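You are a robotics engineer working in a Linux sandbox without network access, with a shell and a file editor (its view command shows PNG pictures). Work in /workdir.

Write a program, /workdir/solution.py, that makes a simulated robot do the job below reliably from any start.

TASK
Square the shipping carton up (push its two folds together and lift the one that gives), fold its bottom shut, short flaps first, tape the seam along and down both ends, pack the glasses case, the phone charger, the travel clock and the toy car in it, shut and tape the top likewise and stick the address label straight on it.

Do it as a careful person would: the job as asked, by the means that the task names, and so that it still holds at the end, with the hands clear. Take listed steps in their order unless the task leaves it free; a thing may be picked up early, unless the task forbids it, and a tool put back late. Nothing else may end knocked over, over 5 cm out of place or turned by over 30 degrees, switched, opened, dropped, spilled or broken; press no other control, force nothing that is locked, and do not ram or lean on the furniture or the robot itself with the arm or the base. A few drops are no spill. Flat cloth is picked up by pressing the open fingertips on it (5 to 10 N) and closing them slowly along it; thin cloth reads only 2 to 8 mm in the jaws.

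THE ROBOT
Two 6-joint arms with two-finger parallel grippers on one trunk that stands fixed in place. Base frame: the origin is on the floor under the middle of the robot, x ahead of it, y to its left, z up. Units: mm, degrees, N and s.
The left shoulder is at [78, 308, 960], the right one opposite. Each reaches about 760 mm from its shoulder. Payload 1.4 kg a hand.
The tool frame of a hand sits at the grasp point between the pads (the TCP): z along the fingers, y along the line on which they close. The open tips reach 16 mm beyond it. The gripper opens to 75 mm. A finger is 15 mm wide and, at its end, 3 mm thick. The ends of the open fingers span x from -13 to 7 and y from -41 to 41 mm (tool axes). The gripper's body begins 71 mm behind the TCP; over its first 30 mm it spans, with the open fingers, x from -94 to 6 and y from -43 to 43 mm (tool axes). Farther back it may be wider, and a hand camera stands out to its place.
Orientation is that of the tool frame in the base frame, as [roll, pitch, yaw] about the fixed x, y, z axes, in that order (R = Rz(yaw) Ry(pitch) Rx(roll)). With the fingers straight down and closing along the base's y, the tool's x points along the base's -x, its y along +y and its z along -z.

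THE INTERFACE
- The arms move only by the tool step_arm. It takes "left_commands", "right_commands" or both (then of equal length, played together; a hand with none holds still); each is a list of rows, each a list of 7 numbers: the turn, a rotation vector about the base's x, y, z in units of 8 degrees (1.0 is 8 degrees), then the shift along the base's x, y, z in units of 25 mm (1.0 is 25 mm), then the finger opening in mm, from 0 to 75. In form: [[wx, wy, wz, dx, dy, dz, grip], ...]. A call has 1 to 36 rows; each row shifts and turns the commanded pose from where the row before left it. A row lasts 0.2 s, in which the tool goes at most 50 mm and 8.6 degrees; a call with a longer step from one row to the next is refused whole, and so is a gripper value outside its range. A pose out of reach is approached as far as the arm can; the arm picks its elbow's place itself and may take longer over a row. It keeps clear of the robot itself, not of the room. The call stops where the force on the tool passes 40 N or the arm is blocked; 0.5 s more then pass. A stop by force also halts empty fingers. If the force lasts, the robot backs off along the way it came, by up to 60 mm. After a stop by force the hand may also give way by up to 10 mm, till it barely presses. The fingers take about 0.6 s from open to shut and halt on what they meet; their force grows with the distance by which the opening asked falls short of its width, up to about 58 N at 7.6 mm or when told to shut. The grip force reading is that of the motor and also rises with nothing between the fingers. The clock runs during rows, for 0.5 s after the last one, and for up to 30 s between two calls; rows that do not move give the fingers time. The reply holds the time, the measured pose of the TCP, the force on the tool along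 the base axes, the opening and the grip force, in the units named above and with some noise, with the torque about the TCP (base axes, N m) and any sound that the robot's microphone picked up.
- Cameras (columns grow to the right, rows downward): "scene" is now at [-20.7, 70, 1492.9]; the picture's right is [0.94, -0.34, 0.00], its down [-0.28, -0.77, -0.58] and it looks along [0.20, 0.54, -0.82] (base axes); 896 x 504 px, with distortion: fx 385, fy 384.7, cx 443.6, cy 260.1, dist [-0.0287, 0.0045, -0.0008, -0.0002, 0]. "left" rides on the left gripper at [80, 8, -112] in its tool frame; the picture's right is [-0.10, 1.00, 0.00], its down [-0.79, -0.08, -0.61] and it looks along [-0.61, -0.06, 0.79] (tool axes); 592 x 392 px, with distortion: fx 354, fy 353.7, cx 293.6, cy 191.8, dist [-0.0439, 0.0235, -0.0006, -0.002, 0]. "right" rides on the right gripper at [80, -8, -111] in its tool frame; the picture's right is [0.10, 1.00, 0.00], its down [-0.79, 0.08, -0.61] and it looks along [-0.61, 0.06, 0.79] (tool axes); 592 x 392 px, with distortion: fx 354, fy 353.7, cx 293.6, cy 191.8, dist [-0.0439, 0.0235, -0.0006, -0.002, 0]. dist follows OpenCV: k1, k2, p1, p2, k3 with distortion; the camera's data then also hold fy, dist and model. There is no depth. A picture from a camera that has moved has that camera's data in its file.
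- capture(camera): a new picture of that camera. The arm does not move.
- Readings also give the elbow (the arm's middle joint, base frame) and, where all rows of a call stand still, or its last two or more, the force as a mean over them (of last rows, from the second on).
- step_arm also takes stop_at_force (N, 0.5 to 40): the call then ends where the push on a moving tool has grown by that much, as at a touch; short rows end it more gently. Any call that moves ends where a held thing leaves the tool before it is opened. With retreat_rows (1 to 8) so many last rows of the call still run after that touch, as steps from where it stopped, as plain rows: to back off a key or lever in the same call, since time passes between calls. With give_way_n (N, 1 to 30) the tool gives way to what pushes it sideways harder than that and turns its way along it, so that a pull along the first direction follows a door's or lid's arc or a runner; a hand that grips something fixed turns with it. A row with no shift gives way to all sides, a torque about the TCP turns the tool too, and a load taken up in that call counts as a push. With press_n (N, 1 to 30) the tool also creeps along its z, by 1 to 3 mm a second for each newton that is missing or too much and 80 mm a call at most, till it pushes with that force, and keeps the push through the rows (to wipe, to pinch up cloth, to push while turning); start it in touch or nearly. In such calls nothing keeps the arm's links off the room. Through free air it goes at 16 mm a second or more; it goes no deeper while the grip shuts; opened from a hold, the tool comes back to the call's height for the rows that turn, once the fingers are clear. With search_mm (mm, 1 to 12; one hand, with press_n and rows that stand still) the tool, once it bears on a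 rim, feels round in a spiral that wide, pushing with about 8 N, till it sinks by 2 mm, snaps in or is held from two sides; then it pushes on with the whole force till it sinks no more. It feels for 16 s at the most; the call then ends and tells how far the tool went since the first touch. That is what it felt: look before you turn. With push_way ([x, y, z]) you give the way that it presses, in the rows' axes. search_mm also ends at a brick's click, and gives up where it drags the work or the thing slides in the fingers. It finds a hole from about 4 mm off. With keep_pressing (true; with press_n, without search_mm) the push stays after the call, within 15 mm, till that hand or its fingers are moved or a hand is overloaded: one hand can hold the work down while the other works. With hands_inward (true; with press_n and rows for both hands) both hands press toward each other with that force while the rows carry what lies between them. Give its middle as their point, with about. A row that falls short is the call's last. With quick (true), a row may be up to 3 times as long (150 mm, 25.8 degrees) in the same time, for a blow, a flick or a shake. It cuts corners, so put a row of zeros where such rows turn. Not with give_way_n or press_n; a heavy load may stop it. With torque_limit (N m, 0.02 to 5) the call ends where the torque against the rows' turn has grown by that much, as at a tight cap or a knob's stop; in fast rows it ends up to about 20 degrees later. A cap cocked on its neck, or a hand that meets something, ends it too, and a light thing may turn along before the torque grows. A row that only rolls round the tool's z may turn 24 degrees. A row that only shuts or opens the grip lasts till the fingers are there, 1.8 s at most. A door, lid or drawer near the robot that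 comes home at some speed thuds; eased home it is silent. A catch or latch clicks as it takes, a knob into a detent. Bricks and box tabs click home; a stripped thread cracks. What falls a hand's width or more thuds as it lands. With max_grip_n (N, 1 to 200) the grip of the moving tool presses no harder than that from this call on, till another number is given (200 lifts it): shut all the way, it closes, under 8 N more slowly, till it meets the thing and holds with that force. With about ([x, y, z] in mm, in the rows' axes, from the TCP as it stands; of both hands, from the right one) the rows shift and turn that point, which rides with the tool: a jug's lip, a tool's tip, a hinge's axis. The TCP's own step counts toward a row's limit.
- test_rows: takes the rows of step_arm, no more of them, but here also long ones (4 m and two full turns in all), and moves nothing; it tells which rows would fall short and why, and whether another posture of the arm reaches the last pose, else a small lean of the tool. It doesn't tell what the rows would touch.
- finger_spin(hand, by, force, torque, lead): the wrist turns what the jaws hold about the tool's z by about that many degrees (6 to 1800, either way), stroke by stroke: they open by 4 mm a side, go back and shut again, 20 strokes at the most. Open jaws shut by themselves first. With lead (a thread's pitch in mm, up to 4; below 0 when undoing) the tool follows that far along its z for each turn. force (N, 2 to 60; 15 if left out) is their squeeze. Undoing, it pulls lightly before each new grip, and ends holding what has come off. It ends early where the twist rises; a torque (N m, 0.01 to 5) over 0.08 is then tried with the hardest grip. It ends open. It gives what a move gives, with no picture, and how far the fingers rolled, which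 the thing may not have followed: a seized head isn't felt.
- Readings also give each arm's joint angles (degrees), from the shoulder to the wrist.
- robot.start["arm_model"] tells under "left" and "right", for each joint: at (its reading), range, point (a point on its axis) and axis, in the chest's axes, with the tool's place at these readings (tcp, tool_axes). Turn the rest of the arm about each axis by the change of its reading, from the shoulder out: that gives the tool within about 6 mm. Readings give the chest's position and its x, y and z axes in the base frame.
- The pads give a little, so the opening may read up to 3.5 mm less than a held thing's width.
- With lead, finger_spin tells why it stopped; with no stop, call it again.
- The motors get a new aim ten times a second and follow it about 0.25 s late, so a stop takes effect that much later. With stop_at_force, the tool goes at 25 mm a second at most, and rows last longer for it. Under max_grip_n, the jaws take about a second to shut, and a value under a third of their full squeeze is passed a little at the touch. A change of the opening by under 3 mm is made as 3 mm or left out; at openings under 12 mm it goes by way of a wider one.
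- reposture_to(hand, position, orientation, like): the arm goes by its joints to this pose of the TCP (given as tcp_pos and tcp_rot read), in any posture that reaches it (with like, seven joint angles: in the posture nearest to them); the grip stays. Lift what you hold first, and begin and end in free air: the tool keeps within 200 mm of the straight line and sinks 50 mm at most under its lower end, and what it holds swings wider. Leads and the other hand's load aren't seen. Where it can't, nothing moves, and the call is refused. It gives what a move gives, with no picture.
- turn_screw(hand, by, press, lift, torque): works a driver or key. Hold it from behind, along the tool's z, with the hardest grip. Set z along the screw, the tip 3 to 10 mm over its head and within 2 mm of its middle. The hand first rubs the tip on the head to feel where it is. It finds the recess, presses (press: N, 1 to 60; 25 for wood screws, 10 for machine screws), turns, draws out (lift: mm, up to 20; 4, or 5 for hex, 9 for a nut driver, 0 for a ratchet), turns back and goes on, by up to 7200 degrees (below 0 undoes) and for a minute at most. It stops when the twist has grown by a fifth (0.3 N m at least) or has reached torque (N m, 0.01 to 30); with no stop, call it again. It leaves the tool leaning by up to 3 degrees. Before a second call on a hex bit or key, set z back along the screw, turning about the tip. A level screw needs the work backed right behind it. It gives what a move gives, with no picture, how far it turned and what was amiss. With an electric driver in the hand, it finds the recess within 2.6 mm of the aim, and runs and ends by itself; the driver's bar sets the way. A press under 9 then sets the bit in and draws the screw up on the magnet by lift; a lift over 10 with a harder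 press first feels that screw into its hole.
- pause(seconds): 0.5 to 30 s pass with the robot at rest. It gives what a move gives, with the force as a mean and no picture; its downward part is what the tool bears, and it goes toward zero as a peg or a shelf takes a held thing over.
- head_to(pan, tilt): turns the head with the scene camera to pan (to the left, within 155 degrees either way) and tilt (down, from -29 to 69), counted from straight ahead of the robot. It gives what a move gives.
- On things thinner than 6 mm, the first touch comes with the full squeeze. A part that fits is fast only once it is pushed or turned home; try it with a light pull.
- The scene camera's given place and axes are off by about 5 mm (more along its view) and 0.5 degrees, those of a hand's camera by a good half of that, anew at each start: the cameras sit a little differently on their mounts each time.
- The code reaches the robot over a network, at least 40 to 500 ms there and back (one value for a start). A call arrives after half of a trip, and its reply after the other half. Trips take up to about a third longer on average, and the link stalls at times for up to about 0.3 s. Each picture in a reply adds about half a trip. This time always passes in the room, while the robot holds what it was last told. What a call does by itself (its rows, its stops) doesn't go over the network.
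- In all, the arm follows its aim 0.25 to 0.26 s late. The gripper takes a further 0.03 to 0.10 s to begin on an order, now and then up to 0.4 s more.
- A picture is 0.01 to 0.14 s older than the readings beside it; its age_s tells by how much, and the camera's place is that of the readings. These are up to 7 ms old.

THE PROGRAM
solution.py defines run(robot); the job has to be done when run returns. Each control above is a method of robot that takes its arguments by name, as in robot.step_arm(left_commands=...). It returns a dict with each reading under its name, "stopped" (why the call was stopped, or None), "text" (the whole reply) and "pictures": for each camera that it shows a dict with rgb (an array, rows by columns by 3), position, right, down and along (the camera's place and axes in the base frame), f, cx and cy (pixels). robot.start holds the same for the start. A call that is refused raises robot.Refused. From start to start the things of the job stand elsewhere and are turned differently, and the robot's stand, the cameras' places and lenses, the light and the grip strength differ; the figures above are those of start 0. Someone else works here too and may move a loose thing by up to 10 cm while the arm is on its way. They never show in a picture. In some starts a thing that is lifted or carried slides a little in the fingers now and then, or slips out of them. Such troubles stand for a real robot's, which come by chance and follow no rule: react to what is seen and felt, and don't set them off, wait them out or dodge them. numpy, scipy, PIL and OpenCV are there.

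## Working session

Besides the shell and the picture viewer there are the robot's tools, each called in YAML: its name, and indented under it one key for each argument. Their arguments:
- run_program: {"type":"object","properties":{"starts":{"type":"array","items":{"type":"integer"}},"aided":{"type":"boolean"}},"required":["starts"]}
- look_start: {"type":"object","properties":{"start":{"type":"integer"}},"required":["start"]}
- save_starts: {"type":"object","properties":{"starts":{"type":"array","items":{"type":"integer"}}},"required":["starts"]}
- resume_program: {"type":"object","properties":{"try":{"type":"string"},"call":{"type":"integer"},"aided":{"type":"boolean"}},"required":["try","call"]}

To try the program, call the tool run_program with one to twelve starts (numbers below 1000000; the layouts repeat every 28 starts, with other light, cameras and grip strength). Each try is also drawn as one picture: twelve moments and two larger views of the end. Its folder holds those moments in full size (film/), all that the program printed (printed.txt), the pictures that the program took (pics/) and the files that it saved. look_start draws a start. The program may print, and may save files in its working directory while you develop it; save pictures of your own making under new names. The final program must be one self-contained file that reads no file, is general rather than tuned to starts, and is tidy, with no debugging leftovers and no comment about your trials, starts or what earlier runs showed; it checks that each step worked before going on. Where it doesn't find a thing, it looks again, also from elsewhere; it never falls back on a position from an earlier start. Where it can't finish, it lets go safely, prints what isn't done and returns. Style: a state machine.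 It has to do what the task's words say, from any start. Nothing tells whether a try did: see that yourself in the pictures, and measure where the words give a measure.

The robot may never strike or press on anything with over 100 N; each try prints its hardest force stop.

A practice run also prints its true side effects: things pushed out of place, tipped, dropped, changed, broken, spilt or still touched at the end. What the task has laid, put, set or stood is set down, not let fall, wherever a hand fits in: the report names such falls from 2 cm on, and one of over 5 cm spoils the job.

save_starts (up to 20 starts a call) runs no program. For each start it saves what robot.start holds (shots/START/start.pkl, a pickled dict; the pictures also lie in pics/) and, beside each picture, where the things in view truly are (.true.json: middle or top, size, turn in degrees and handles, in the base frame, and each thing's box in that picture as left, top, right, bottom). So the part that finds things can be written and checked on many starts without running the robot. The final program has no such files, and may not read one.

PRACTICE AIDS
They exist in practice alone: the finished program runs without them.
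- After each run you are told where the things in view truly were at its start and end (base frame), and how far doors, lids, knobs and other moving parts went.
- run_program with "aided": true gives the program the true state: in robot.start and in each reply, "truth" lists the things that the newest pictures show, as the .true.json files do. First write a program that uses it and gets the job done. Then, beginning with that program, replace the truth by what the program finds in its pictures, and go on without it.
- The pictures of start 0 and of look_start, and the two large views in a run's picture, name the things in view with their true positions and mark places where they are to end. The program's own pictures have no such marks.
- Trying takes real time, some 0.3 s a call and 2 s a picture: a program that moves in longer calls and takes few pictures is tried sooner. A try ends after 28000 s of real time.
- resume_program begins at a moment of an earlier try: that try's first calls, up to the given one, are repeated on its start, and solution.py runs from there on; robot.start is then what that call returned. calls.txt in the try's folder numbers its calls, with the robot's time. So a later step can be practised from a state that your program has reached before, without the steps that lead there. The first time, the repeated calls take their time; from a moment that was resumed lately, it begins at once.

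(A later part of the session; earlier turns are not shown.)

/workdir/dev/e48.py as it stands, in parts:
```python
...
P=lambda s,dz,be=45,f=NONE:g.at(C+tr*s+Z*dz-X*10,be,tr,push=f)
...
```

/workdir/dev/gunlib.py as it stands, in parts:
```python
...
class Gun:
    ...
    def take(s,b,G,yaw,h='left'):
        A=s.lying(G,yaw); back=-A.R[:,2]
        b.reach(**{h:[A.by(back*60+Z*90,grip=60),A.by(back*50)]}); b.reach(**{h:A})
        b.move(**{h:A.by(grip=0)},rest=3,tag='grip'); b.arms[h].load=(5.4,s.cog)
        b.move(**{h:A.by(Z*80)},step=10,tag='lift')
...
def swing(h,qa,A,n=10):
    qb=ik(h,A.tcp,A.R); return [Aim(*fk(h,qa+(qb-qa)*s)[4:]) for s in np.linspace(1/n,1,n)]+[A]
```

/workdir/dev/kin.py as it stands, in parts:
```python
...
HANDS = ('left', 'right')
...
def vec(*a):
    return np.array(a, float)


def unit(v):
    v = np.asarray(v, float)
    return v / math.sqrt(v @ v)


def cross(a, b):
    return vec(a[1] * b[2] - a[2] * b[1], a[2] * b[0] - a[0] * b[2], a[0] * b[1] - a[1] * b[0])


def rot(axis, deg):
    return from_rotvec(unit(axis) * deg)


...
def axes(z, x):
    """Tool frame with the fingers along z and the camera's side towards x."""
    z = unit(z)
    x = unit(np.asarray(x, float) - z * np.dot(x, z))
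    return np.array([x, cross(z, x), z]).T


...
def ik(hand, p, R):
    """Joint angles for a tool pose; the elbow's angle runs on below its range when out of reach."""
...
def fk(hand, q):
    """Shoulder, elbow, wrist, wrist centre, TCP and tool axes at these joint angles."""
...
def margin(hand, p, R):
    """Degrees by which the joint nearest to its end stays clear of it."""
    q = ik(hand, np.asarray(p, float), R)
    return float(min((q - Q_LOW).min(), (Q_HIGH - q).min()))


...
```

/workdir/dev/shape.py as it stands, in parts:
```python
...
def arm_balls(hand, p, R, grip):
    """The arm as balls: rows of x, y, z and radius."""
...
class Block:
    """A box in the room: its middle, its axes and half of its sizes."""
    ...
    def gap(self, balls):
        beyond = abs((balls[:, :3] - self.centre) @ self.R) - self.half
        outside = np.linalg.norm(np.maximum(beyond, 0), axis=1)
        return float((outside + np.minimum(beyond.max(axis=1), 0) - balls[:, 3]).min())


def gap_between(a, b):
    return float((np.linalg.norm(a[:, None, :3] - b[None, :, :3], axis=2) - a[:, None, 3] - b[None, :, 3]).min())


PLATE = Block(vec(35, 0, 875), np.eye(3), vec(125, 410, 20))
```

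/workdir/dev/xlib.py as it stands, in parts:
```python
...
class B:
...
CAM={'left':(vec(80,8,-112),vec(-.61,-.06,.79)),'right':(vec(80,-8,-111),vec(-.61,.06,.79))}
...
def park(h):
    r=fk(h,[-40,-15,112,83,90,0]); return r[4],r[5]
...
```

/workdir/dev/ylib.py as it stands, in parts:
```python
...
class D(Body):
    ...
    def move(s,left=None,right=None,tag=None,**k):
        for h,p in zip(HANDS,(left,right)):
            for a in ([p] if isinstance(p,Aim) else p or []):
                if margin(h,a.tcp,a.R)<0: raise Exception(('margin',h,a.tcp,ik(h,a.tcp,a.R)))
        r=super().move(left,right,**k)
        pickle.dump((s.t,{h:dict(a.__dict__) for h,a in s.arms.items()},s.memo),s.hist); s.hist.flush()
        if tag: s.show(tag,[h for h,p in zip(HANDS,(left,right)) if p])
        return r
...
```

```bash
cd /workdir; cat dev/ylib.py dev/gunlib.py dev/shape.py dev/cam.py
```

```text
# experiment layer over motion.Body
import sys, json, pickle
sys.path.insert(0,'/workdir/dev')
from motion import *
from xlib import side, lean, view, tl
np.set_printoptions(precision=1,suppress=True,linewidth=200)
def park(h):
    r=fk(h,[-40,-15,112,83,90,0]); return Aim(r[4],r[5])
class D(Body):
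    def __init__(s,robot,resume=None):
        super().__init__(robot); s.log=open('log.txt','w'); s.t=0; s.T={}; s.tr(robot.start); s.hist=open('hist.pkl','wb'); s.memo={}
        if resume:
            t0=robot.start.get('time_s') or robot.pause(seconds=0.5)['time_s']; f=open('/workdir/runs/%s/hist.pkl'%resume,'rb')
            try:
                while 1:
                    e=pickle.load(f)
                    if e[0]>t0+0.3: break
                    pickle.dump(e,s.hist); s.memo=e[2]
                    for h,d in e[1].items(): s.arms[h].__dict__.update(d)
            except EOFError: pass
    def say(s,*a): print(*a,file=s.log,flush=True)
    def tr(s,r):
        T={t['name'].replace('shipping carton','C'):t for t in r.get('truth') or []}; s.T.update(T); return T
    def take(s,r):
        s.t=r['time_s']; s.seen=s.tr(r)
        r=dict(r); r['text']=r['text'].replace('the force on the tool changed by as much as was asked; the commanded pose now lies on the row\'s line, as far along as the tool got','touch')
        odd=[l[:400] for l in r['text'].split('\n') if l and not l.startswith(('time_s','chest','head p','left joints allow','right joints allow')+tuple(h+'_'+k for h in HANDS for k in ('tcp','force:','wrist','width','gripper_f','joint','elbow','mean')))]
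        if odd: s.say('  >>',s.t,*odd)
        return super().take(r)
    def show(s,tag,hs=HANDS):
        for h in hs:
            a=s.arms[h]; P=a.here(a.aim.at).point
            s.say(tag,s.t,h[0],P,'e',P-a.aim.point,rotvec(a.R@a.aim.R.T),'F',a.force,'w',a.width,'q',a.q.round())
    def move(s,left=None,right=None,tag=None,**k):
        for h,p in zip(HANDS,(left,right)):
            for a in ([p] if isinstance(p,Aim) else p or []):
                if margin(h,a.tcp,a.R)<0: raise Exception(('margin',h,a.tcp,ik(h,a.tcp,a.R)))
        r=super().move(left,right,**k)
        pickle.dump((s.t,{h:dict(a.__dict__) for h,a in s.arms.items()},s.memo),s.hist); s.hist.flush()
        if tag: s.show(tag,[h for h,p in zip(HANDS,(left,right)) if p])
        return r
    def cap(s,c='scene'):
        r=s.robot.capture(camera=c); s.seen=s.tr(r); return r['pictures'][c]
    def carton(s,c='scene'):
        if c: s.cap(c)
        T=s.seen
        s.say('   CARTON',' '.join('%s=%s'%(''.join(w[0] if w not in('back',) else 'k' for w in n.split()[1:]),t['now']) for n,t in sorted(T.items()) if 'now' in t), [T['C'][k] for k in ('centre','yaw','tilt')] if 'C' in T else '')
        return T
from ylib import *
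class Gun:
    """gun frame u,v,w; roller at (143,-52)"""
    def __init__(s,t,sg=1,GU=-70):
        a=np.radians(t); s.T=axes(vec(np.sin(a),0,-np.cos(a)),-sg*X)   # tool axes in gun frame
        s.g=vec(GU,-17,0); s.roller=s.T.T@(vec(143,-52,0)-s.g); s.cog=s.T.T@(vec(25,-2,0)-s.g)
    def lying(s,G,yaw): 
        F=rot(Z,yaw); return Aim(G+F@s.g,F@s.T)
    def at(s,P,beta,tr,n=Z,push=NONE):
        b=np.radians(beta); u=-(n*np.cos(b)+tr*np.sin(b)); v=-(tr*np.cos(b)-n*np.sin(b))
        return Aim(np.array(P,float),np.c_[u,v,np.cross(u,v)]@s.T,s.roller,np.array(push,float))
    def take(s,b,G,yaw,h='left'):
        A=s.lying(G,yaw); back=-A.R[:,2]
        b.reach(**{h:[A.by(back*60+Z*90,grip=60),A.by(back*50)]}); b.reach(**{h:A})
        b.move(**{h:A.by(grip=0)},rest=3,tag='grip'); b.arms[h].load=(5.4,s.cog)
        b.move(**{h:A.by(Z*80)},step=10,tag='lift')
def tape(b,*cams):
    for c in cams:
        b.cap(c)
        for t in b.seen.values():
            if 'tape' in t['name']: b.say('    ',c,{k:v for k,v in t.items() if k not in('box','size','handles') or 'gun' not in t['name']})
def swing(h,qa,A,n=10):
    qb=ik(h,A.tcp,A.R); return [Aim(*fk(h,qa+(qb-qa)*s)[4:]) for s in np.linspace(1/n,1,n)]+[A]
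from kin import *
from dataclasses import dataclass

FINGER_BALLS = np.array([(0, 2, 10, 7), (-3, 4, -6, 10), (-7, 7, -26, 13), (-30, 7, -28, 14),
                         (-10, 10, -54, 16), (-45, 10, -46, 16), (-80, 10, -58, 17)], float)
HAND_BALLS = np.array([(x, y, -86, 19) for x in (-12, -44, -76) for y in (-26, 0, 26)]
                      + [(-44, 0, -125, 32), (-44, 0, -170, 36), (80, 0, -112, 20), (40, 0, -120, 12)], float)


def arm_balls(hand, p, R, grip):
    """The arm as balls: rows of x, y, z and radius."""
    q = np.clip(ik(hand, p, R), Q_LOW, Q_HIGH)
    shoulder, elbow, wrist, centre = fk(hand, q)[:4]
    finger = FINGER_BALLS + vec(0, grip / 2, 0, 0)
    balls = np.vstack([finger, finger * vec(1, -1, 1, 1), HAND_BALLS])
    balls[:, :3] = p + balls[:, :3] @ R.T
    link = unit(centre - wrist)
    out = cross(link, unit(cross(Z, shoulder - base_of(hand))))
    rest = [(*(centre + 65 * out), 36), (*(wrist + 45 * out + 20 * link), 30)]
    rest += [(*(wrist + (elbow - wrist) * s), 42) for s in (0, 0.25, 0.5, 0.75, 1)]
    rest += [(*(elbow + (shoulder - elbow) * s), 42) for s in (0.25, 0.5)]
    return np.vstack([balls, rest])


@dataclass
class Block:
    """A box in the room: its middle, its axes and half of its sizes."""
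    centre: np.ndarray
    R: np.ndarray
    half: np.ndarray

    def gap(self, balls):
        beyond = abs((balls[:, :3] - self.centre) @ self.R) - self.half
        outside = np.linalg.norm(np.maximum(beyond, 0), axis=1)
        return float((outside + np.minimum(beyond.max(axis=1), 0) - balls[:, 3]).min())


def gap_between(a, b):
    return float((np.linalg.norm(a[:, None, :3] - b[None, :, :3], axis=2) - a[:, None, 3] - b[None, :, 3]).min())


PLATE = Block(vec(35, 0, 875), np.eye(3), vec(125, 410, 20))
import numpy as np, cv2, json
class Cam:
    def __init__(s,pic):
        s.rgb=pic.get('rgb'); s.p=np.array(pic['position'],float)
        R=np.c_[pic['right'],pic['down'],pic['along']].astype(float); u,_,v=np.linalg.svd(R); s.R=u@v
        s.K=np.array([[pic['f'],0,pic['cx']],[0,pic.get('fy',pic['f']),pic['cy']],[0,0,1.0]]); s.d=np.array(pic.get('dist',[0]*5),float)
    def project(s,P):
        P=np.asarray(P,float); c=(P-s.p)@s.R; z=np.maximum(c[...,2],1); x,y=c[...,0]/z,c[...,1]/z
        r2=np.minimum(x*x+y*y,3); k1,k2,p1,p2,k3=s.d; g=1+r2*(k1+r2*(k2+r2*k3))
        return np.stack([s.K[0,0]*(x*g+2*p1*x*y+p2*(r2+2*x*x))+s.K[0,2], s.K[1,1]*(y*g+p1*(r2+2*y*y)+2*p2*x*y)+s.K[1,2]],-1)
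    def rays(s,uv):
        uv=np.asarray(uv,float); n=cv2.undistortPoints(uv.reshape(-1,1,2),s.K,s.d).reshape(uv.shape)
        return np.concatenate([n,np.ones(n.shape[:-1]+(1,))],-1)@s.R.T
    def at(s,uv,z):
        r=s.rays(uv); return s.p+r*((z-s.p[2])/r[...,2])[...,None]
    def ortho(s,x0,x1,y0,y1,z,res=2.0):
        xs=np.arange(x1,x0,-res); ys=np.arange(y1,y0,-res)
        P=np.stack(np.broadcast_arrays(xs[:,None],ys[None,:],z),-1); uv=s.project(P).astype(np.float32)
        return cv2.remap(s.rgb,uv[...,0],uv[...,1],cv2.INTER_CUBIC)
def load(png):
    d=json.load(open(png.replace('.png','.json'))); d['rgb']=cv2.imread(png)[...,::-1].copy(); return Cam(d)
```

```bash
cd /workdir; for f in e22 e23 e33 e36 e39 e40 e42; do echo "#### $f"; cat dev/$f.py; done; grep -n "def side\|def lean\|def view\|def tl" -A8 dev/xlib.py
```

```text
#### e22
import sys; sys.path.insert(0,'/workdir/dev')
from ylib import *
def run(robot):
    b=D(robot)
    C=vec(448,25,740); u=rot(Z,-88)@X; v=rot(Z,-88)@Y
    RR=side(-u,25,-v); oR=vec(0,-38,16)
    def pin(C,u,v,a,deep):
        RL=side(v,a,-u); L=Aim(C+u*15-v*142,RL,TIP)
        b.reach(left=[L.by(Z*15,grip=0)])
        P=b.feel('left',-Z,15); b.say('table',P)
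        L=Aim(vec(*L.point[:2],P[2]+6),RL,TIP)
        b.reach(left=L); L=L.by(v*deep); b.reach(left=L,step=5,tag='in')
        b.move(left=L.by(-Z*3,push=-Z*13+v*2),tag='pin'); b.cap('left')
    R=Aim(C+u*275-v*30,RR,oR)
    b.move(left=Aim(C-v*142+Z*150,side(v,28,-u),TIP,grip=0),right=R.by(Z*150,grip=75))
    b.reach(right=R.by(Z*15)); P=b.feel('right',-Z,15); b.say('table',P)
    R=Aim(vec(*R.point[:2],P[2]+2),RR,oR); b.move(right=R.by(Z*3)); pin(C,u,v,28,20); b.reach(right=R)
    def at(th,f=1):
        t=np.radians(th); return R.by(-u*15+Z*150*np.sin(t)-u*150*(1-np.cos(t)),push=f*(-u*4*max(0.3,np.cos(t))+Z*1*np.cos(t)))
    b.move(right=at(0),step=5,tag='push')
    b.move(right=[at(5),at(15),at(22)],step=6,tag='lift'); b.carton(); b.cap('left')
    b.move(right=[at(12,.7),at(5,.3),at(2,0).by(u*20)],step=4,tag='lower'); b.carton(); b.cap('left')
    b.move(left=b.left.aim.by(Z*5-v*5,push=NONE),tag='unpin'); b.carton()
    pin(C,u,v,48,34); b.carton()
    b.reach(right=R); b.move(right=at(0),step=5,tag='push')
    now=0
    for top in (60,90,110,130):
        for th in list(range(now+20,top,20))+[top]:
            b.move(right=[at(th-10),at(th)],step=8,tag='lift %d'%th)
        T=b.carton(); b.cap('left')
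        if T.get('C left wall',{'now':40})['now']<30: return
        now=max(5,top-85)
        b.move(right=[at(th,0).by(u*5) for th in range(top,now-1,-5)],step=10,tag='back')
        b.carton(); robot.pause(seconds=3); b.carton()
#### e23
import sys; sys.path.insert(0,'/workdir/dev')
from ylib import *
def run(robot):
    b=D(robot,'022_start27')
    C=vec(474,29,743); u=rot(Z,-92)@X; v=rot(Z,-92)@Y
    RR=side(-u,25,-v); oR=vec(0,-38,16)
    def at(th,f=1):
        t=np.radians(th); return Aim(C+u*110-v*25+Z*(150*np.sin(t)-14)+u*(150*np.cos(t)-4*np.cos(t)+max(0,th-60)*0.25),RR,oR,push=f*(-u*2.5+Z*1*np.cos(t)))
    b.move(right=[at(90,0).by(Z*20),at(16,0).by(u*25+Z*60),at(16,0).by(u*25)]); b.move(right=at(16),step=5,tag='push')
    now=16
    for top in (90,110,130,150):
        for th in list(range(now+20,top,20))+[top]:
            b.move(right=[at(th-10),at(th)],step=8,tag='lift %d'%th)
        T=b.carton(); b.cap('right')
        if T.get('C left wall',{'now':70})['now']<60: return
        now=max(5,top-70)
        b.move(right=[at(th,0).by(u*(top-th)*0.4) for th in range(top,now-1,-5)],step=10,tag='back')
        b.carton(); robot.pause(seconds=3); T=b.carton(); now=int(b.T['C left wall']['now'])
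        b.move(right=[at(now,0).by(u*20),at(now)],step=10)
#### e33
import sys; sys.path.insert(0,'/workdir/dev')
from gunlib import *
def run(robot):
    b=D(robot,'023_start27')
    b.move(right=[b.right.aim.by(-Y*60,push=NONE),b.right.aim.by(-Y*250+Z*20,push=NONE)])
    L=b.left.aim.by(Z*8,push=NONE)
    b.move(left=L); b.left.forget(); b.move(left=[Aim(vec(300,6,770),side(X,22,Y),TIP),Aim(vec(280,6,800),side(X,5,Y),TIP),Aim(vec(280,30,940),side(X,10,Y),TIP,grip=40)],tag='out')
    T=b.carton(); C=vec(*T['C']['centre'][:2],740); u=rot(Z,T['C']['yaw'])@X; v=cross(Z,u)
    def A(pitch,dv,dz,**k): return Aim(C+v*dv+Z*dz,rot(u,-pitch)@axes(rot(Z,-25)@v,-u),**k)
    b.move(left=swing('left',b.left.q,A(15,-120,260)),tag='swung')
    b.reach(left=[A(15,-155,230),A(15,-155,168)],tag='before'); b.cap('left')
    b.reach(left=A(15,-107,155),tag='in'); b.move(left=A(15,-107,155,grip=0),rest=2,tag='pinch'); b.carton()
    for a in ((30,-100,195),(45,-90,230),(75,-70,295),(80,-20,280),(80,10,255),(80,40,234)):
        b.move(left=A(*a),step=10,turn=4,tag=str(a)); b.carton()
    b.move(left=b.left.aim.by(grip=40),rest=2); b.move(left=[A(65,25,280),A(60,-80,300)]); b.carton()
#### e36
import sys; sys.path.insert(0,'/workdir/dev')
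from gunlib import *
def run(robot):
    b=D(robot,'035_start27')
    def F(name,d,R,along=0):
        t=b.T['C %s bottom flap'%name]; H=vec(*t['pivot'])+Y*along
        def at(ph,rho=58,off=6,f=0): 
            a=np.radians(ph); n=Z*np.sin(a)-d*np.cos(a); return Aim(H+rho*(Z*np.cos(a)+d*np.sin(a))+off*n,R,TIP,-n*f,grip=0)
        return at
    b.carton()
    L,R=F('left',-Y,axes(X*.25-Y*.1-Z,-X)),F('right',Y,axes(Y*.7+X*.25-Z,-X))
    b.reach(left=[b.left.aim.by(Y*25),L(0,off=25)],right=[R(0,off=40),R(0,-25,25),R(0,-25,0)],tag='ready'); b.carton()
    for ps in ((0,15,30),(45,60,75,90),(105,120,135),(150,),(165,),(180,)):
        b.move(left=[L(p,f=3.5) for p in ps],right=R(0,-25,0,f=4*max(0,np.cos(np.radians(ps[-1])))) if ps[-1]<100 else None,step=8,tag='fold %d'%ps[-1]); b.carton(None)
        if ps[-1]==90:
            b.move(right=[R(0,-25,20),R(0,30,10),R(0,30,-5),R(0,2,-5).by(push=-Z*8)])
    b.move(left=[L(p,off=10) for p in range(165,-1,-15)],step=12); b.move(right=R(0,60,30)); b.carton()
#### e39
import sys; sys.path.insert(0,'/workdir/dev')
from gunlib import *
def F(H,d,R):
    def at(ph,rho=62,off=6,f=0): 
        a=np.radians(ph); n=Z*np.sin(a)-d*np.cos(a); return Aim(H+rho*(Z*np.cos(a)+d*np.sin(a))+off*n,R,TIP,-n*f,grip=0)
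    return at
u=rot(Z,-76)@X; v=cross(Z,u)
L,R=F(vec(546,67,917)-u*10,-v,axes(v*.2+u*.9-Z,-v)),F(vec(395,37,917)+u*15,v,axes(-u*.6+v*.3-Z,-v))
def run(robot):
    b=D(robot,'036_start27')
    H=vec(497,-56,913); S=axes(-Z+v*.38,-v)
    def J(d,z,w): return Aim(H-u*(d-w/2)+Z*z,S,TIP,grip=w)
    b.reach(right=[J(-10,40,75),J(48,35,75)],tag='over')
    for a in ((48,0,75),(42,-25,60),(32,-42,40),(27,-44,30)):
        b.move(right=J(*a).by(push=-Z*4),step=6,rest=1,tag=str(a)); b.carton(None if a[1] else 'scene')
    b.move(right=[J(42,-25,60),J(48,30,75),J(-30,60,0)]); T=b.carton()
    u2=rot(Z,T['C']['yaw'])@X; v2=cross(Z,u2)
    L,R=F(vec(*T['C back bottom flap']['pivot'])-u2*5,-v2,axes(v*.2+u*.9-Z,-v)),F(vec(*T['C front bottom flap']['pivot'])+u2*5,v2,axes(-u*.7+v*.3-Z,-v))
    b.reach(left=[L(0,90,-40).by(-u*150),L(0,70,25).by(-u*150),L(0,62,25)],right=[R(0,90,-40).by(u*150),R(0,70,60).by(u*150),R(0,62,30)],tag='ready'); b.carton()
    for ps in ((0,),(15,),(30,),(45,),(60,),(75,),(90,)):
        b.move(left=[L(p,f=5) for p in ps],right=[R(p,f=5) for p in ps],step=8,tag='fold %d'%ps[-1]); b.carton('scene' if ps[0] in(30,90) else None)
    b.move(left=[L(p,off=10) for p in range(90,14,-15)],right=[R(p,off=10) for p in range(90,14,-15)],step=12); b.carton()
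if __name__=='__main__':
  from shape import *
  for a,c in ((L(0,90,-40).by(-u*150),R(0,90,-40).by(u*150)),(L(0,70,25).by(-u*150),R(0,70,60).by(u*150)),(L(0,62,25),R(0,62,30)),(L(45),R(45)),(L(90),R(90))):
    print(margin('left',a.tcp,a.R),margin('right',c.tcp,c.R),gap_between(arm_balls('left',a.tcp,a.R,0),arm_balls('right',c.tcp,c.R,0)))
#### e40
import sys; sys.path.insert(0,'/workdir/dev')
from gunlib import *
def F(H,d,R):
    def at(ph,rho=60,off=6,f=0): 
        a=np.radians(ph); n=Z*np.sin(a)-d*np.cos(a); return Aim(H+rho*(Z*np.cos(a)+d*np.sin(a))+off*n,R,TIP,-n*f,grip=0)
    return at
def run(robot):
    b=D(robot,'039_start27'); T=b.carton()
    u=rot(Z,T['C']['yaw'])@X; v=cross(Z,u)
    L,R=F(vec(*T['C back bottom flap']['pivot']),-v,axes(v*.2+u*.9-Z,-v)),F(vec(*T['C front bottom flap']['pivot'])-u*8,v,axes(-u*.8+v*.3-Z,-v))
    b.reach(left=[L(0,90,-40).by(-u*150),L(0,70,25).by(-u*150),L(0,58,25)],right=[R(0,90,-40).by(u*150),R(0,70,60).by(u*150),R(0,60,30)],tolerance=3)
    for p,f in ((0,4),(15,6),(30,8),(35,10),(45,8),(60,7),(75,7),(88,7)):
        b.move(left=L(p,f=f),right=R(p,f=f),step=8,tag='fold %d'%p); b.carton(None)
    b.move(left=[L(p,off=10) for p in range(90,14,-15)],right=[R(p,off=10) for p in range(90,14,-15)],step=12)
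    b.move(left=L(0,70,25).by(-u*200),right=R(0,70,25).by(u*200)); b.carton()
    g=Gun(0); G=vec(549,262,769); g.take(b,G,-29)
    G=vec(560,420,769)-rot(Z,-70)@g.g
    A=g.lying(G,-70); b.reach(left=[A.by(Z*60),A.by(Z*12)],tolerance=3); b.left.load=(0,NONE); b.move(left=A,step=4,tag='down'); b.move(left=A.by(grip=60),rest=2); b.move(left=A.by(Z*100))
    tape(b,'left'); g=Gun(20,-1)
    b.move(left=swing('left',b.left.q,g.lying(G,-70).by(Z*110))); g.take(b,G,-70); tape(b,'left','scene')
#### e42
import sys; sys.path.insert(0,'/workdir/dev')
from gunlib import *
g=Gun(20,-1); C=vec(463,35,919); tr=rot(Z,112)@X
P=lambda s,dz,be=45,f=NONE:g.at(C+tr*s+Z*dz,be,tr,push=f)
d=rot(Z,80)@X
H=lambda dz,w,f=0:Aim(C-tr*70+Z*dz,side(d,55,-d),TIP,-Z*f,grip=w)
def run(robot):
    b=D(robot,'040_start27')
    b.reach(right=swing('right',b.right.q,H(80,75))+[H(55,75)],tolerance=2)
    b.move(right=[H(30,70,6),H(15,50,12),H(3,40,17)],step=5,tag='hold'); b.carton()
    b.move(left=b.left.aim.by(Z*80-X*100))
    b.reach(left=swing('left',b.left.q,P(150,100),16)+[P(0,60),P(0,25)],tag='above'); tape(b,'right')
    b.move(left=P(0,12,f=-Z*10),step=4,rest=3,tag='press'); tape(b,'right'); b.carton()
    for s in (40,90):
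        b.move(left=P(s,12,f=-Z*10+tr*2),step=5,tag='roll'); tape(b,'right'); b.carton()
if __name__=='__main__':
    for A in (P(150,100),P(0,60),P(0,12),P(124,12),P(124,-50)): print(margin('left',A.tcp,A.R))
    for A in (H(80,75),H(0,75)): print(margin('right',A.tcp,A.R))
57:def tl(a,yaw=0,side=0):
58-    return rot(Z,yaw)@rot(X,side)@rot(Y,-a)@axes(-Z,-X)
59-CAM={'left':(vec(80,8,-112),vec(-.61,-.06,.79)),'right':(vec(80,-8,-111),vec(-.61,.06,.79))}
60:def view(h,target,direction,dist,up=0.0):
61-    """pose that looks at target along direction, target in the upper part of picture"""
62-    best=None; d=unit(direction)
63-    a=rot(Y,15)@unit(CAM[h][1])
64-    A=axes(a,X)
65-    for k in range(0,360,10):
66-        R=rot(d,k)@axes(d,X if abs(d[0])<.9 else Y)@A.T
67-        p=np.array(target)-d*dist-R@CAM[h][0]
68-        m=min(margin(h,p,R),15)-abs(ik(h,p,R)[5])*0.03
--
75:def lean(d,a):
76-    """fingers point down and towards horizontal direction d by a degrees; camera behind"""
77-    d=unit(d); a=np.radians(a); return axes(d*np.sin(a)-Z*np.cos(a),-d*np.cos(a)-Z*np.sin(a))
78-def tip(p,R,off=(0,0,16)): return np.array(p,float)-R@np.array(off,float)
79-def settle(b,tol=1.5,tries=3,**T):
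80-    """correct the command until the readings are at the targets"""
81-    for i in range(tries):
82-        way={}
83-        for h,(p,R) in T.items():
--
89:def side(d,a,x=-X):
90-    """fingers lean towards d by a degrees, closing along d; camera towards x"""
91-    d=unit(d); a=np.radians(a); return axes(d*np.sin(a)-Z*np.cos(a),x)
92-def touch(b,h,d,dist=40,f=5,step=4,tag='touch'):
93-    r=b.go(**{h:[(b.cmd[h][0]+unit(d)*dist,)]},step=step,stop_at_force=f,tag=tag)
94-    return r
95-def creep(b,h,target,axis,tol=1.0,tries=6,gain=1.0):
96-    """bring the reading along axis to target"""
97-    for i in range(tries):
```

```bash
cd /workdir; cat dev/k10.py dev/mock.py dev/mont.py dev/crop.py dev/lg.sh; ls shots/27 shots/27/pics; cat shots/27/pics/*scene.true.json; cat shots/27/pics/*scene.json
```

```text
from k6 import *
import itertools
GB2=np.vstack([GB,[(u,v,-26,6) for u,v in((-30,-45),(-30,-10),(0,-47),(40,-50),(80,-50),(115,-52))]])
def gb(g,A):
    F=A.R@g.T.T; B=GB2.copy(); B[:,:3]=A.tcp+(GB2[:,:3]-g.g)@F.T; return B
def holders(C,tau,top):
    tr=rot(Z,tau)@X; box=Block(C+Z*(top-60),rot(Z,tau),vec(112,77,58)); out=[]
    for s,az,le,sx in itertools.product((60,90),(-160,-145,-130),(55,70),(1,)):
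        d=rot(Z,tau+az)@X; R=side(d,le,-d*sx); A=Aim(C+tr*s+Z*top,R,TIP)
        if min(margin('right',A.tcp,R),margin('right',A.tcp+Z*60,R))<8: continue
        H=arm_balls('right',A.tcp,R,60)
        if box.gap(H[14:])>5 and PLATE.gap(H)>12: out.append((H,s,az,le,sx))
    return out
for x in (400,470,540):
 for y in (-120,-40,40,120,200):
  C=vec(x,y,0); out=[]
  for sg,taus in((1,range(115,180,6)),(-1,range(80,130,8))):
   res=[]
   for tau in taus:
      tr=rot(Z,tau)@X; HS={top:holders(C,tau,top) for top in (919,848)}
      for t,b1 in itertools.product((36,44,52) if sg>0 else (30,38,46),(25,35,45)):
        g=Gun(t,sg,-55); r=[]
        for top in (919,848):
            P=lambda s,dz,be:g.at(C+tr*s+Z*(top+dz),be,tr)
            S1=[P(-124,-40,b1),P(-124,22,b1),P(-80,12,b1)]; S2=[P(124,12,55),P(124,-45,55),P(130,-45,33)]
            m=min(margin('left',A.tcp,A.R) for A in S1+S2)
            if m<3 or not HS[top]: break
            B=np.vstack([np.vstack([arm_balls('left',A.tcp,A.R,22),gb(g,A)]) for A in S1])
            r.append((round(m),)+max((round(gap_between(h[0],B)),)+h[1:4] for h in HS[top]))
        else: res.append((min(min(x[:2]) for x in r),tau,t,b1,r))
   out.append(max(res) if res else None)
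  print(x,y,*out)
# dry run of solution.py on a robot that simply follows its rows
import sys,pickle,runpy,os
sys.path.insert(0,'/workdir/dev')
from kin import *
class Mock:
    class Refused(Exception): pass
    def __init__(s,n):
        s.start=pickle.load(open(f'/workdir/shots/{n}/start.pkl','rb')); s.S=dict(s.start); s.S.setdefault('truth',[]); s.S['text']=''; s.S['stopped']=None
    def step_arm(s,**k):
        for h in HANDS:
            rows=k.get(h+'_commands')
            if rows is None: continue
            assert 1<=len(rows)<=36
            p,R=np.array(s.S[h+'_tcp_pos']),from_rpy(s.S[h+'_tcp_rot'])
            for r in rows:
                assert len(r)==7 and 0<=r[6]<=75
                if not k.get('quick'): assert np.linalg.norm(r[3:6])*25<=50 and np.linalg.norm(r[:3])*8<=8.6,r
                p=p+np.array(r[3:6])*25; R=from_rotvec(np.array(r[:3])*8)@R
            s.S[h+'_tcp_pos']=list(p); s.S[h+'_tcp_rot']=list(to_rpy(R)); s.S[h+'_width']=r[6]; s.S[h+'_joint angles']=list(np.insert(ik(h,p,R),2,0))
        return dict(s.S)
    def reposture_to(s,hand,position,orientation,like=None):
        s.S[hand+'_tcp_pos']=position; s.S[hand+'_tcp_rot']=orientation; return dict(s.S)
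    def __getattr__(s,n): return lambda **k: dict(s.S)
os.makedirs('/tmp/mock',exist_ok=True); os.chdir('/tmp/mock')
runpy.run_path('/workdir/solution.py')['run'](Mock(sys.argv[1] if len(sys.argv)>1 else 27))
if os.path.exists('log.txt'): print(''.join(l for l in open('log.txt') if '!!' in l)[:3000])
print('mock ok')
import sys
from PIL import Image, ImageDraw
def mont(files,out,cols=2,scale=1.0):
    ims=[Image.open(f).convert('RGB') for f in files]
    ims=[im.resize((int(im.width*scale),int(im.height*scale)),Image.LANCZOS) if scale!=1 else im for im in ims]
    w=max(i.width for i in ims);h=max(i.height for i in ims)
    rows=(len(ims)+cols-1)//cols
    W=Image.new('RGB',(w*cols,h*rows))
    for k,im in enumerate(ims):
        W.paste(im,((k%cols)*w,(k//cols)*h))
        ImageDraw.Draw(W).text(((k%cols)*w+3,(k//cols)*h+3),files[k].split('/')[-1],fill=(255,255,0))
    W.save(out)
if __name__=='__main__':
    mont(sys.argv[4:],sys.argv[1],int(sys.argv[2]),float(sys.argv[3]))
# usage: crop.py run cam out x0 y0 x1 y1 scale cols [first last step]
import sys,glob,cv2,numpy as np
a=sys.argv; fs=sorted(glob.glob(f'{a[1]}/pics/*_{a[2]}.png'))[1:]
x0,y0,x1,y1=map(int,a[4:8]); sc=float(a[8]); cols=int(a[9])
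if len(a)>10: fs=fs[slice(*[int(x) for x in a[10:]])]
ims=[]
for f in fs:
    im=cv2.imread(f)[y0:y1,x0:x1]; im=cv2.resize(im,None,fx=sc,fy=sc,interpolation=cv2.INTER_CUBIC if sc>1 else cv2.INTER_AREA)
    im=np.clip(255*(im/255.)**0.75,0,255).astype(np.uint8)
    cv2.putText(im,f.split('/')[-1][:3],(3,14),0,.5,(0,255,255)); ims.append(im)
while len(ims)%cols: ims.append(ims[0]*0)
cv2.imwrite(a[3],np.vstack([np.hstack(ims[i:i+cols]) for i in range(0,len(ims),cols)]))
d=$(ls -d /workdir/runs/* | tail -1); cut -c1-${1:-250} $d/log.txt | sed -e 's/ q \[.*//; s/[lr]tf=-\?0\.[0-9] //g; s/[kl]w=[-0-9.]* //g; s/  */ /g'
shots/27:
pics
start.pkl

shots/27/pics:
000_left.json
000_left.png
000_left.true.json
000_right.json
000_right.png
000_right.true.json
000_scene.json
000_scene.png
000_scene.true.json
{"time_s": 0.0, "things": [{"name": "shipping carton", "centre": [448.0, 25.0, 742.0], "size": [220.0, 101.0, 4.0], "yaw": -88.0, "tilt": 0, "foot_top_z": [740.0, 743.0]}, {"name": "glasses case", "centre": [306.0, -433.0, 762.0], "size": [145.0, 54.0, 36.0], "yaw": 170.0, "tilt": 0, "foot_top_z": [744.0, 780.0], "box": [570, 240, 610, 301]}, {"name": "shipping carton inside", "top": [404.0, 24.0, 818.0], "size": [208.0, 138.0], "yaw": -88.0}, {"name": "phone charger", "centre": [401.0, -361.0, 758.0], "size": [30.0, 59.0, 28.0], "yaw": 164.0, "tilt": 0, "foot_top_z": [744.0, 772.0], "box": [529, 235, 556, 251]}, {"name": "travel clock", "centre": [328.0, -342.0, 772.0], "size": [56.0, 28.0, 56.0], "yaw": 173.0, "tilt": 0, "foot_top_z": [744.0, 800.0], "box": [538, 252, 560, 285]}, {"name": "toy car", "centre": [252.0, -325.0, 763.0], "size": [40.0, 76.0, 38.0], "yaw": 171.0, "tilt": 0, "foot_top_z": [744.0, 782.0], "box": [534, 293, 573, 316]}, {"name": "address label", "centre":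 [514.0, -417.0, 815.0], "size": [76.0, 114.0, 0.0], "yaw": -96.0, "tilt": 0, "foot_top_z": [814.0, 816.0], "box": [533, 175, 572, 207]}, {"name": "lost property tray", "centre": [316.0, -388.0, 747.0], "size": [240.0, 200.0, 14.0], "yaw": 168.0, "tilt": 0, "foot_top_z": [740.0, 754.0], "box": [516, 228, 621, 326]}, {"name": "shipping carton left bottom flap", "centre": [362.0, 58.0, 748.0], "handles": [[333.0, 33.0, 749.0]], "moves": "turns", "axis": [0.03, -1.0, 0.03], "pivot": [400.0, 59.0, 748.0], "now": 0.0, "shut_open": [90.0, 0.0], "box": [336, 277, 406, 326]}, {"name": "shipping carton front bottom flap", "centre": [359.0, 22.0, 742.0], "handles": [[328.0, 57.0, 742.0]], "moves": "turns", "axis": [-0.03, 1.0, 0.0], "pivot": [397.0, 24.0, 742.0], "now": 0.0, "shut_open": [90.0, 0.0], "box": [341, 280, 438, 329]}, {"name": "shipping carton back bottom flap", "centre": [364.0, -127.0, 751.0], "handles": [[335.0, -164.0, 751.0]], "moves": "turns", "axis": [0.03, -1.0, 0.0], "pivot": [402.0, -126.0, 751.0], "now": 0.0, "shut_open": [90.0, 0.0], "box": [402, 255, 502, 308]}, {"name": "shipping carton right bottom flap", "centre": [369.0, -162.0, 744.0], "handles": [[338.0, -139.0, 744.0]], "moves": "turns", "axis": [-0.03, 1.0, -0.03], "pivot": [407.0, -161.0, 744.0], "now": -0.0, "shut_open": [90.0, 0.0]}, {"name": "shipping carton left wall", "centre": [447.0, 60.0, 748.0], "moves": "turns", "axis": [-1.0, -0.03, 0.0], "pivot": [449.0, -15.0, 749.0], "now": 2.0, "shut_open": [90.0, 0.0], "box": [329, 260, 399, 295]}, {"name": "shipping carton right wall", "centre": [453.0, -160.0, 744.0], "moves": "turns", "axis": [-1.0, -0.03, 0.0], "pivot": [451.0, -85.0, 743.0], "now": 2.0, "shut_open": [90.0, 0.0]}, {"name": "label feeder", "centre": [540.0, -420.0, 777.0], "size":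 [120.0, 118.0, 75.0], "yaw": -96.0, "tilt": 0, "foot_top_z": [740.0, 815.0], "box": [515, 176, 572, 216]}, {"name": "shipping carton back wall", "centre": [452.0, -125.0, 751.0], "moves": "turns", "axis": [-1.0, -0.03, 0.0], "pivot": [456.0, -235.0, 749.0], "now": 178.0, "shut_open": [90.0, 0.0], "box": [396, 220, 493, 279]}]}{"position": [19.3, -16.9, 1485.5], "right": [-0.2515, -0.9678, 0.0], "down": [-0.845, 0.2196, -0.4875], "along": [0.4718, -0.1226, -0.8731], "f": 365.0, "cx": 443.6, "cy": 260.1, "fy": 364.7, "dist": [-0.0287, 0.0045, -0.0008, -0.0002, 0], "model": "radial", "age_s": 0.049}
```

```bash
cd /workdir; ls runs | tail -30 | tr '\n' ' '; ls runs/048_start27 runs/048_start27/pics runs/048_start27/film | head -70; python3 dev/mont.py /tmp/m.png 2 1.0 shots/27/pics/000_scene.png shots/3/pics/000_scene.png shots/8/pics/000_scene.png shots/15/pics/000_scene.png
```

```text
019_start27 020_start27 021_start27 022_start27 023_start27 024_start27 025_start27 026_start27 027_start27 028_start27 029_start27 030_start27 031_start27 032_start27 033_start27 034_start27 035_start27 036_start27 037_start27 038_start27 039_start27 040_start27 041_start27 042_start27 043_start27 044_start27 045_start27 046_start27 047_start27 048_start27 runs/048_start27:
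calls.txt
film
film.png
hist.pkl
log.txt
pics
printed.txt
solution.py

runs/048_start27/film:
00_508s.png
01_530s.png
02_547s.png
03_570s.png
04_602s.png
05_607s.png
06_610s.png
07_616s.png
08_619s.png
09_622s.png
10_629s.png
11_629s.png

runs/048_start27/pics:
383_scene.json
383_scene.png
389_scene.json
389_scene.png
391_scene.json
391_scene.png
400_scene.json
400_scene.png
417_scene.json
417_scene.png
420_scene.json
420_scene.png
422_scene.json
422_scene.png
424_scene.json
424_scene.png
426_scene.json
426_scene.png
428_scene.json
428_scene.png
430_scene.json
430_scene.png
432_scene.json
432_scene.png
435_scene.json
435_scene.png
```

View /tmp/m.png

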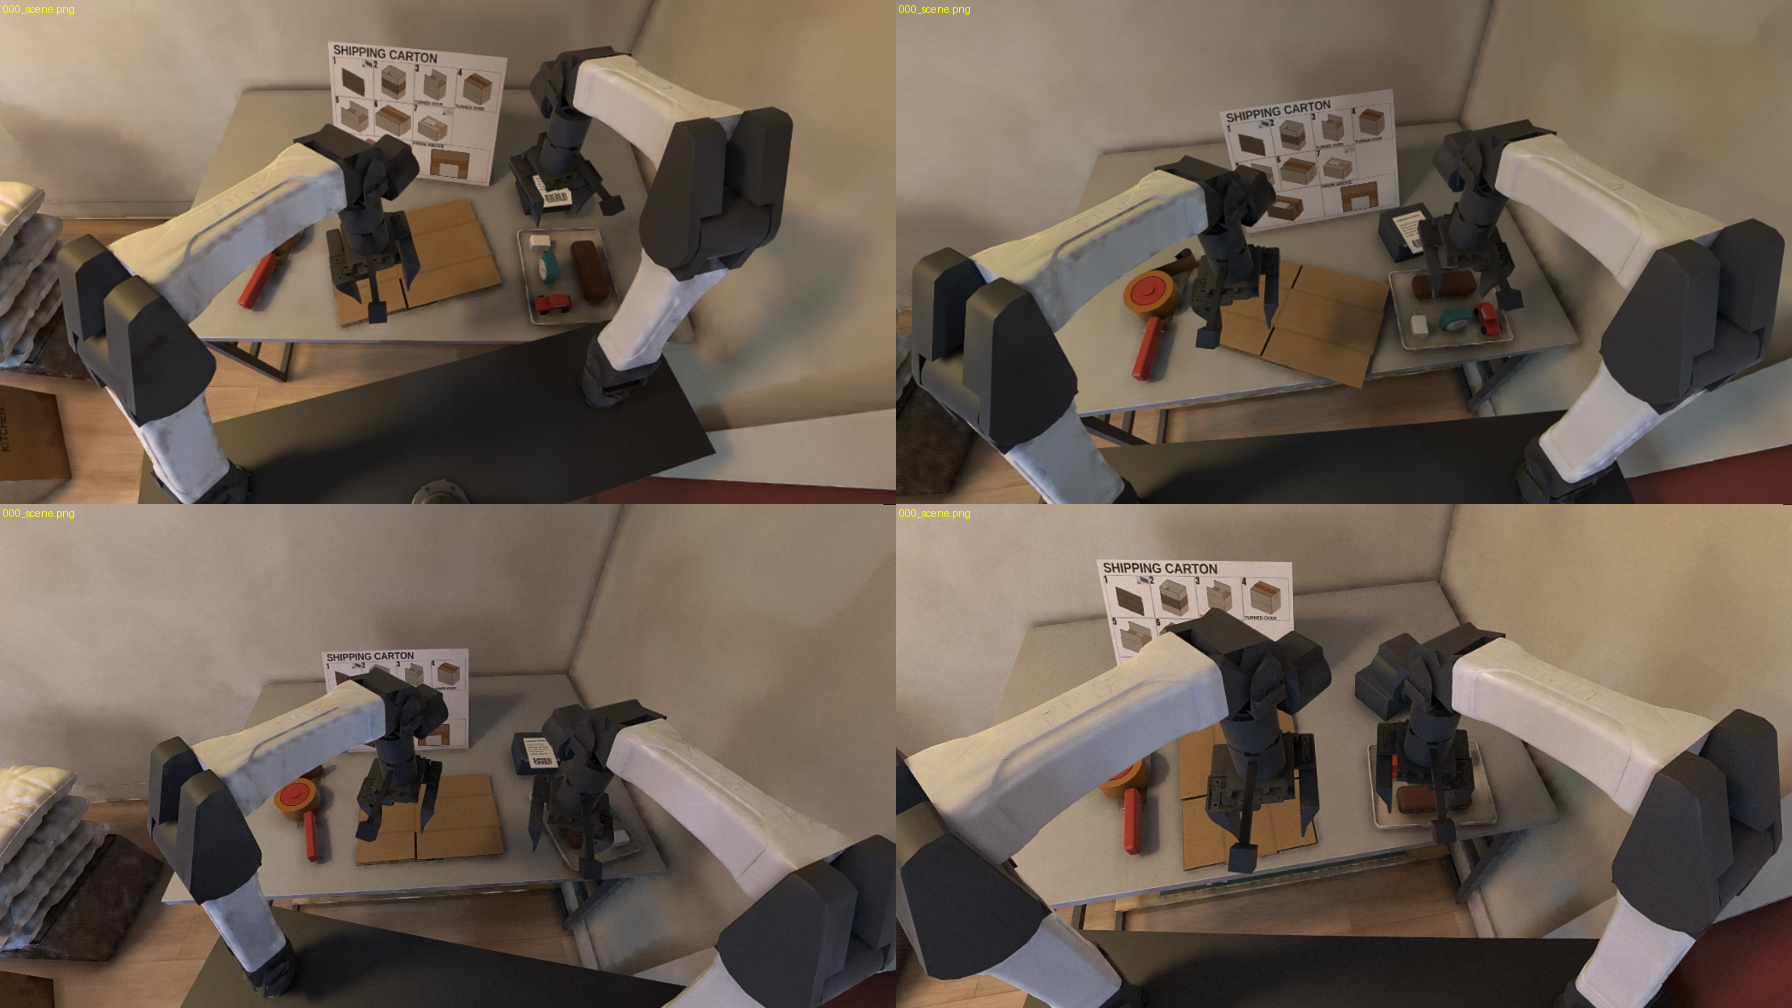

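```bash
cd /workdir; cat > solution.py <<'EOF'
import sys; sys.path.insert(0,'/workdir/dev')
from gunlib import *
from shape import *
from xlib import CAM
def plan(h,C,v,n,seed):
    rng=np.random.default_rng(seed); u=cross(v,Z); out=[]; q0=vec(-40,-15,112,83,90,0)
    oh='left' if h=='right' else 'right'; P=park(oh); other=arm_balls(oh,P.tcp,P.R,75)
    leaf=Block(C+v*340+u*170+Z*130,np.c_[u,v,Z],vec(300,90,150))
    def ok(q):
        p,R=fk(h,q)[4:]; B=arm_balls(h,p,R,75)
        return (B[:,2]-B[:,3]).min()>835 and leaf.gap(B)>20 and PLATE.gap(B)>25 and gap_between(B,other)>40
    while len(out)<n:
        d=rot(Z,rng.uniform(0,360))@rot(Y,rng.uniform(0,55))@-Z
        A=axes(rot(Y,15)@unit(CAM[h][1]),X); R=rot(d,rng.uniform(0,360))@axes(d,X)@A.T
        p=C+u*75-d*rng.uniform(230,380)-R@CAM[h][0]
        if margin(h,p,R)<8: continue
        q=ik(h,p,R)
        if all(ok(q0+(q-q0)*s) for s in np.linspace(0.1,1,10)): out.append(Aim(p,R)); q0=q
    return out
def run(robot):
    b=D(robot); data=[]
    b.move(left=swing('left',b.left.q,park('left')),right=swing('right',b.right.q,park('right')))
    def shot(c):
        r=robot.capture(camera=c); b.take(r); data.append((c,{k:v for k,v in r.items()}))
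    shot('scene')
    for pan,tilt in ((0,58),(25,55),(-25,55),(0,45)):
        robot.head_to(pan=pan,tilt=tilt); shot('scene')
    t=b.T['C']; C=vec(*t['centre']); v=rot(Z,t['yaw'])@Y
    for h in HANDS:
        for A in plan(h,C,v,26,1):
            b.move(**{h:swing(h,b.arms[h].q,A,6)},step=45,turn=8,rest=1); shot(h)
        b.move(**{h:swing(h,b.arms[h].q,park(h))})
    pickle.dump(data,open('survey.pkl','wb'))
if __name__=='__main__':
    import time; t=time.time()
    for h in HANDS:
        for A in plan(h,vec(448,25,742),rot(Z,-88)@Y,8,1): print(ik(h,A.tcp,A.R).round())
    print(time.time()-t)
EOF
python3 solution.py
```

```text
[ 52.  37.  79.  48. 106. -63.]
[18. 45. 72. 60. 53. 84.]
[ 13.  43.  72.  64.  46. 109.]
[ 41.  10. 118.  21.  91.  10.]
[ 25.  53.  57.  65.  59. -74.]
[ 31.  16. 111.  28.  74.  75.]
[ 56.  -3. 137.   8. 112. -43.]
[ 61.  49.  60.  67. 122.  18.]
[ 16.  31.  86.  58.  67. 107.]
[ -4.  13. 121.  37.  45.  39.]
[ 10.  27. 113.  26.  58. 109.]
[26. 40. 78. 59. 84. 92.]
[31. 41. 65. 72. 90. 87.]
[ 65.  37.  85.  65. 134.   3.]
[ 32.  27.  75.  68.  92. -71.]
[ 30.   9. 116.  34.  88.  42.]
0.05123305320739746
```

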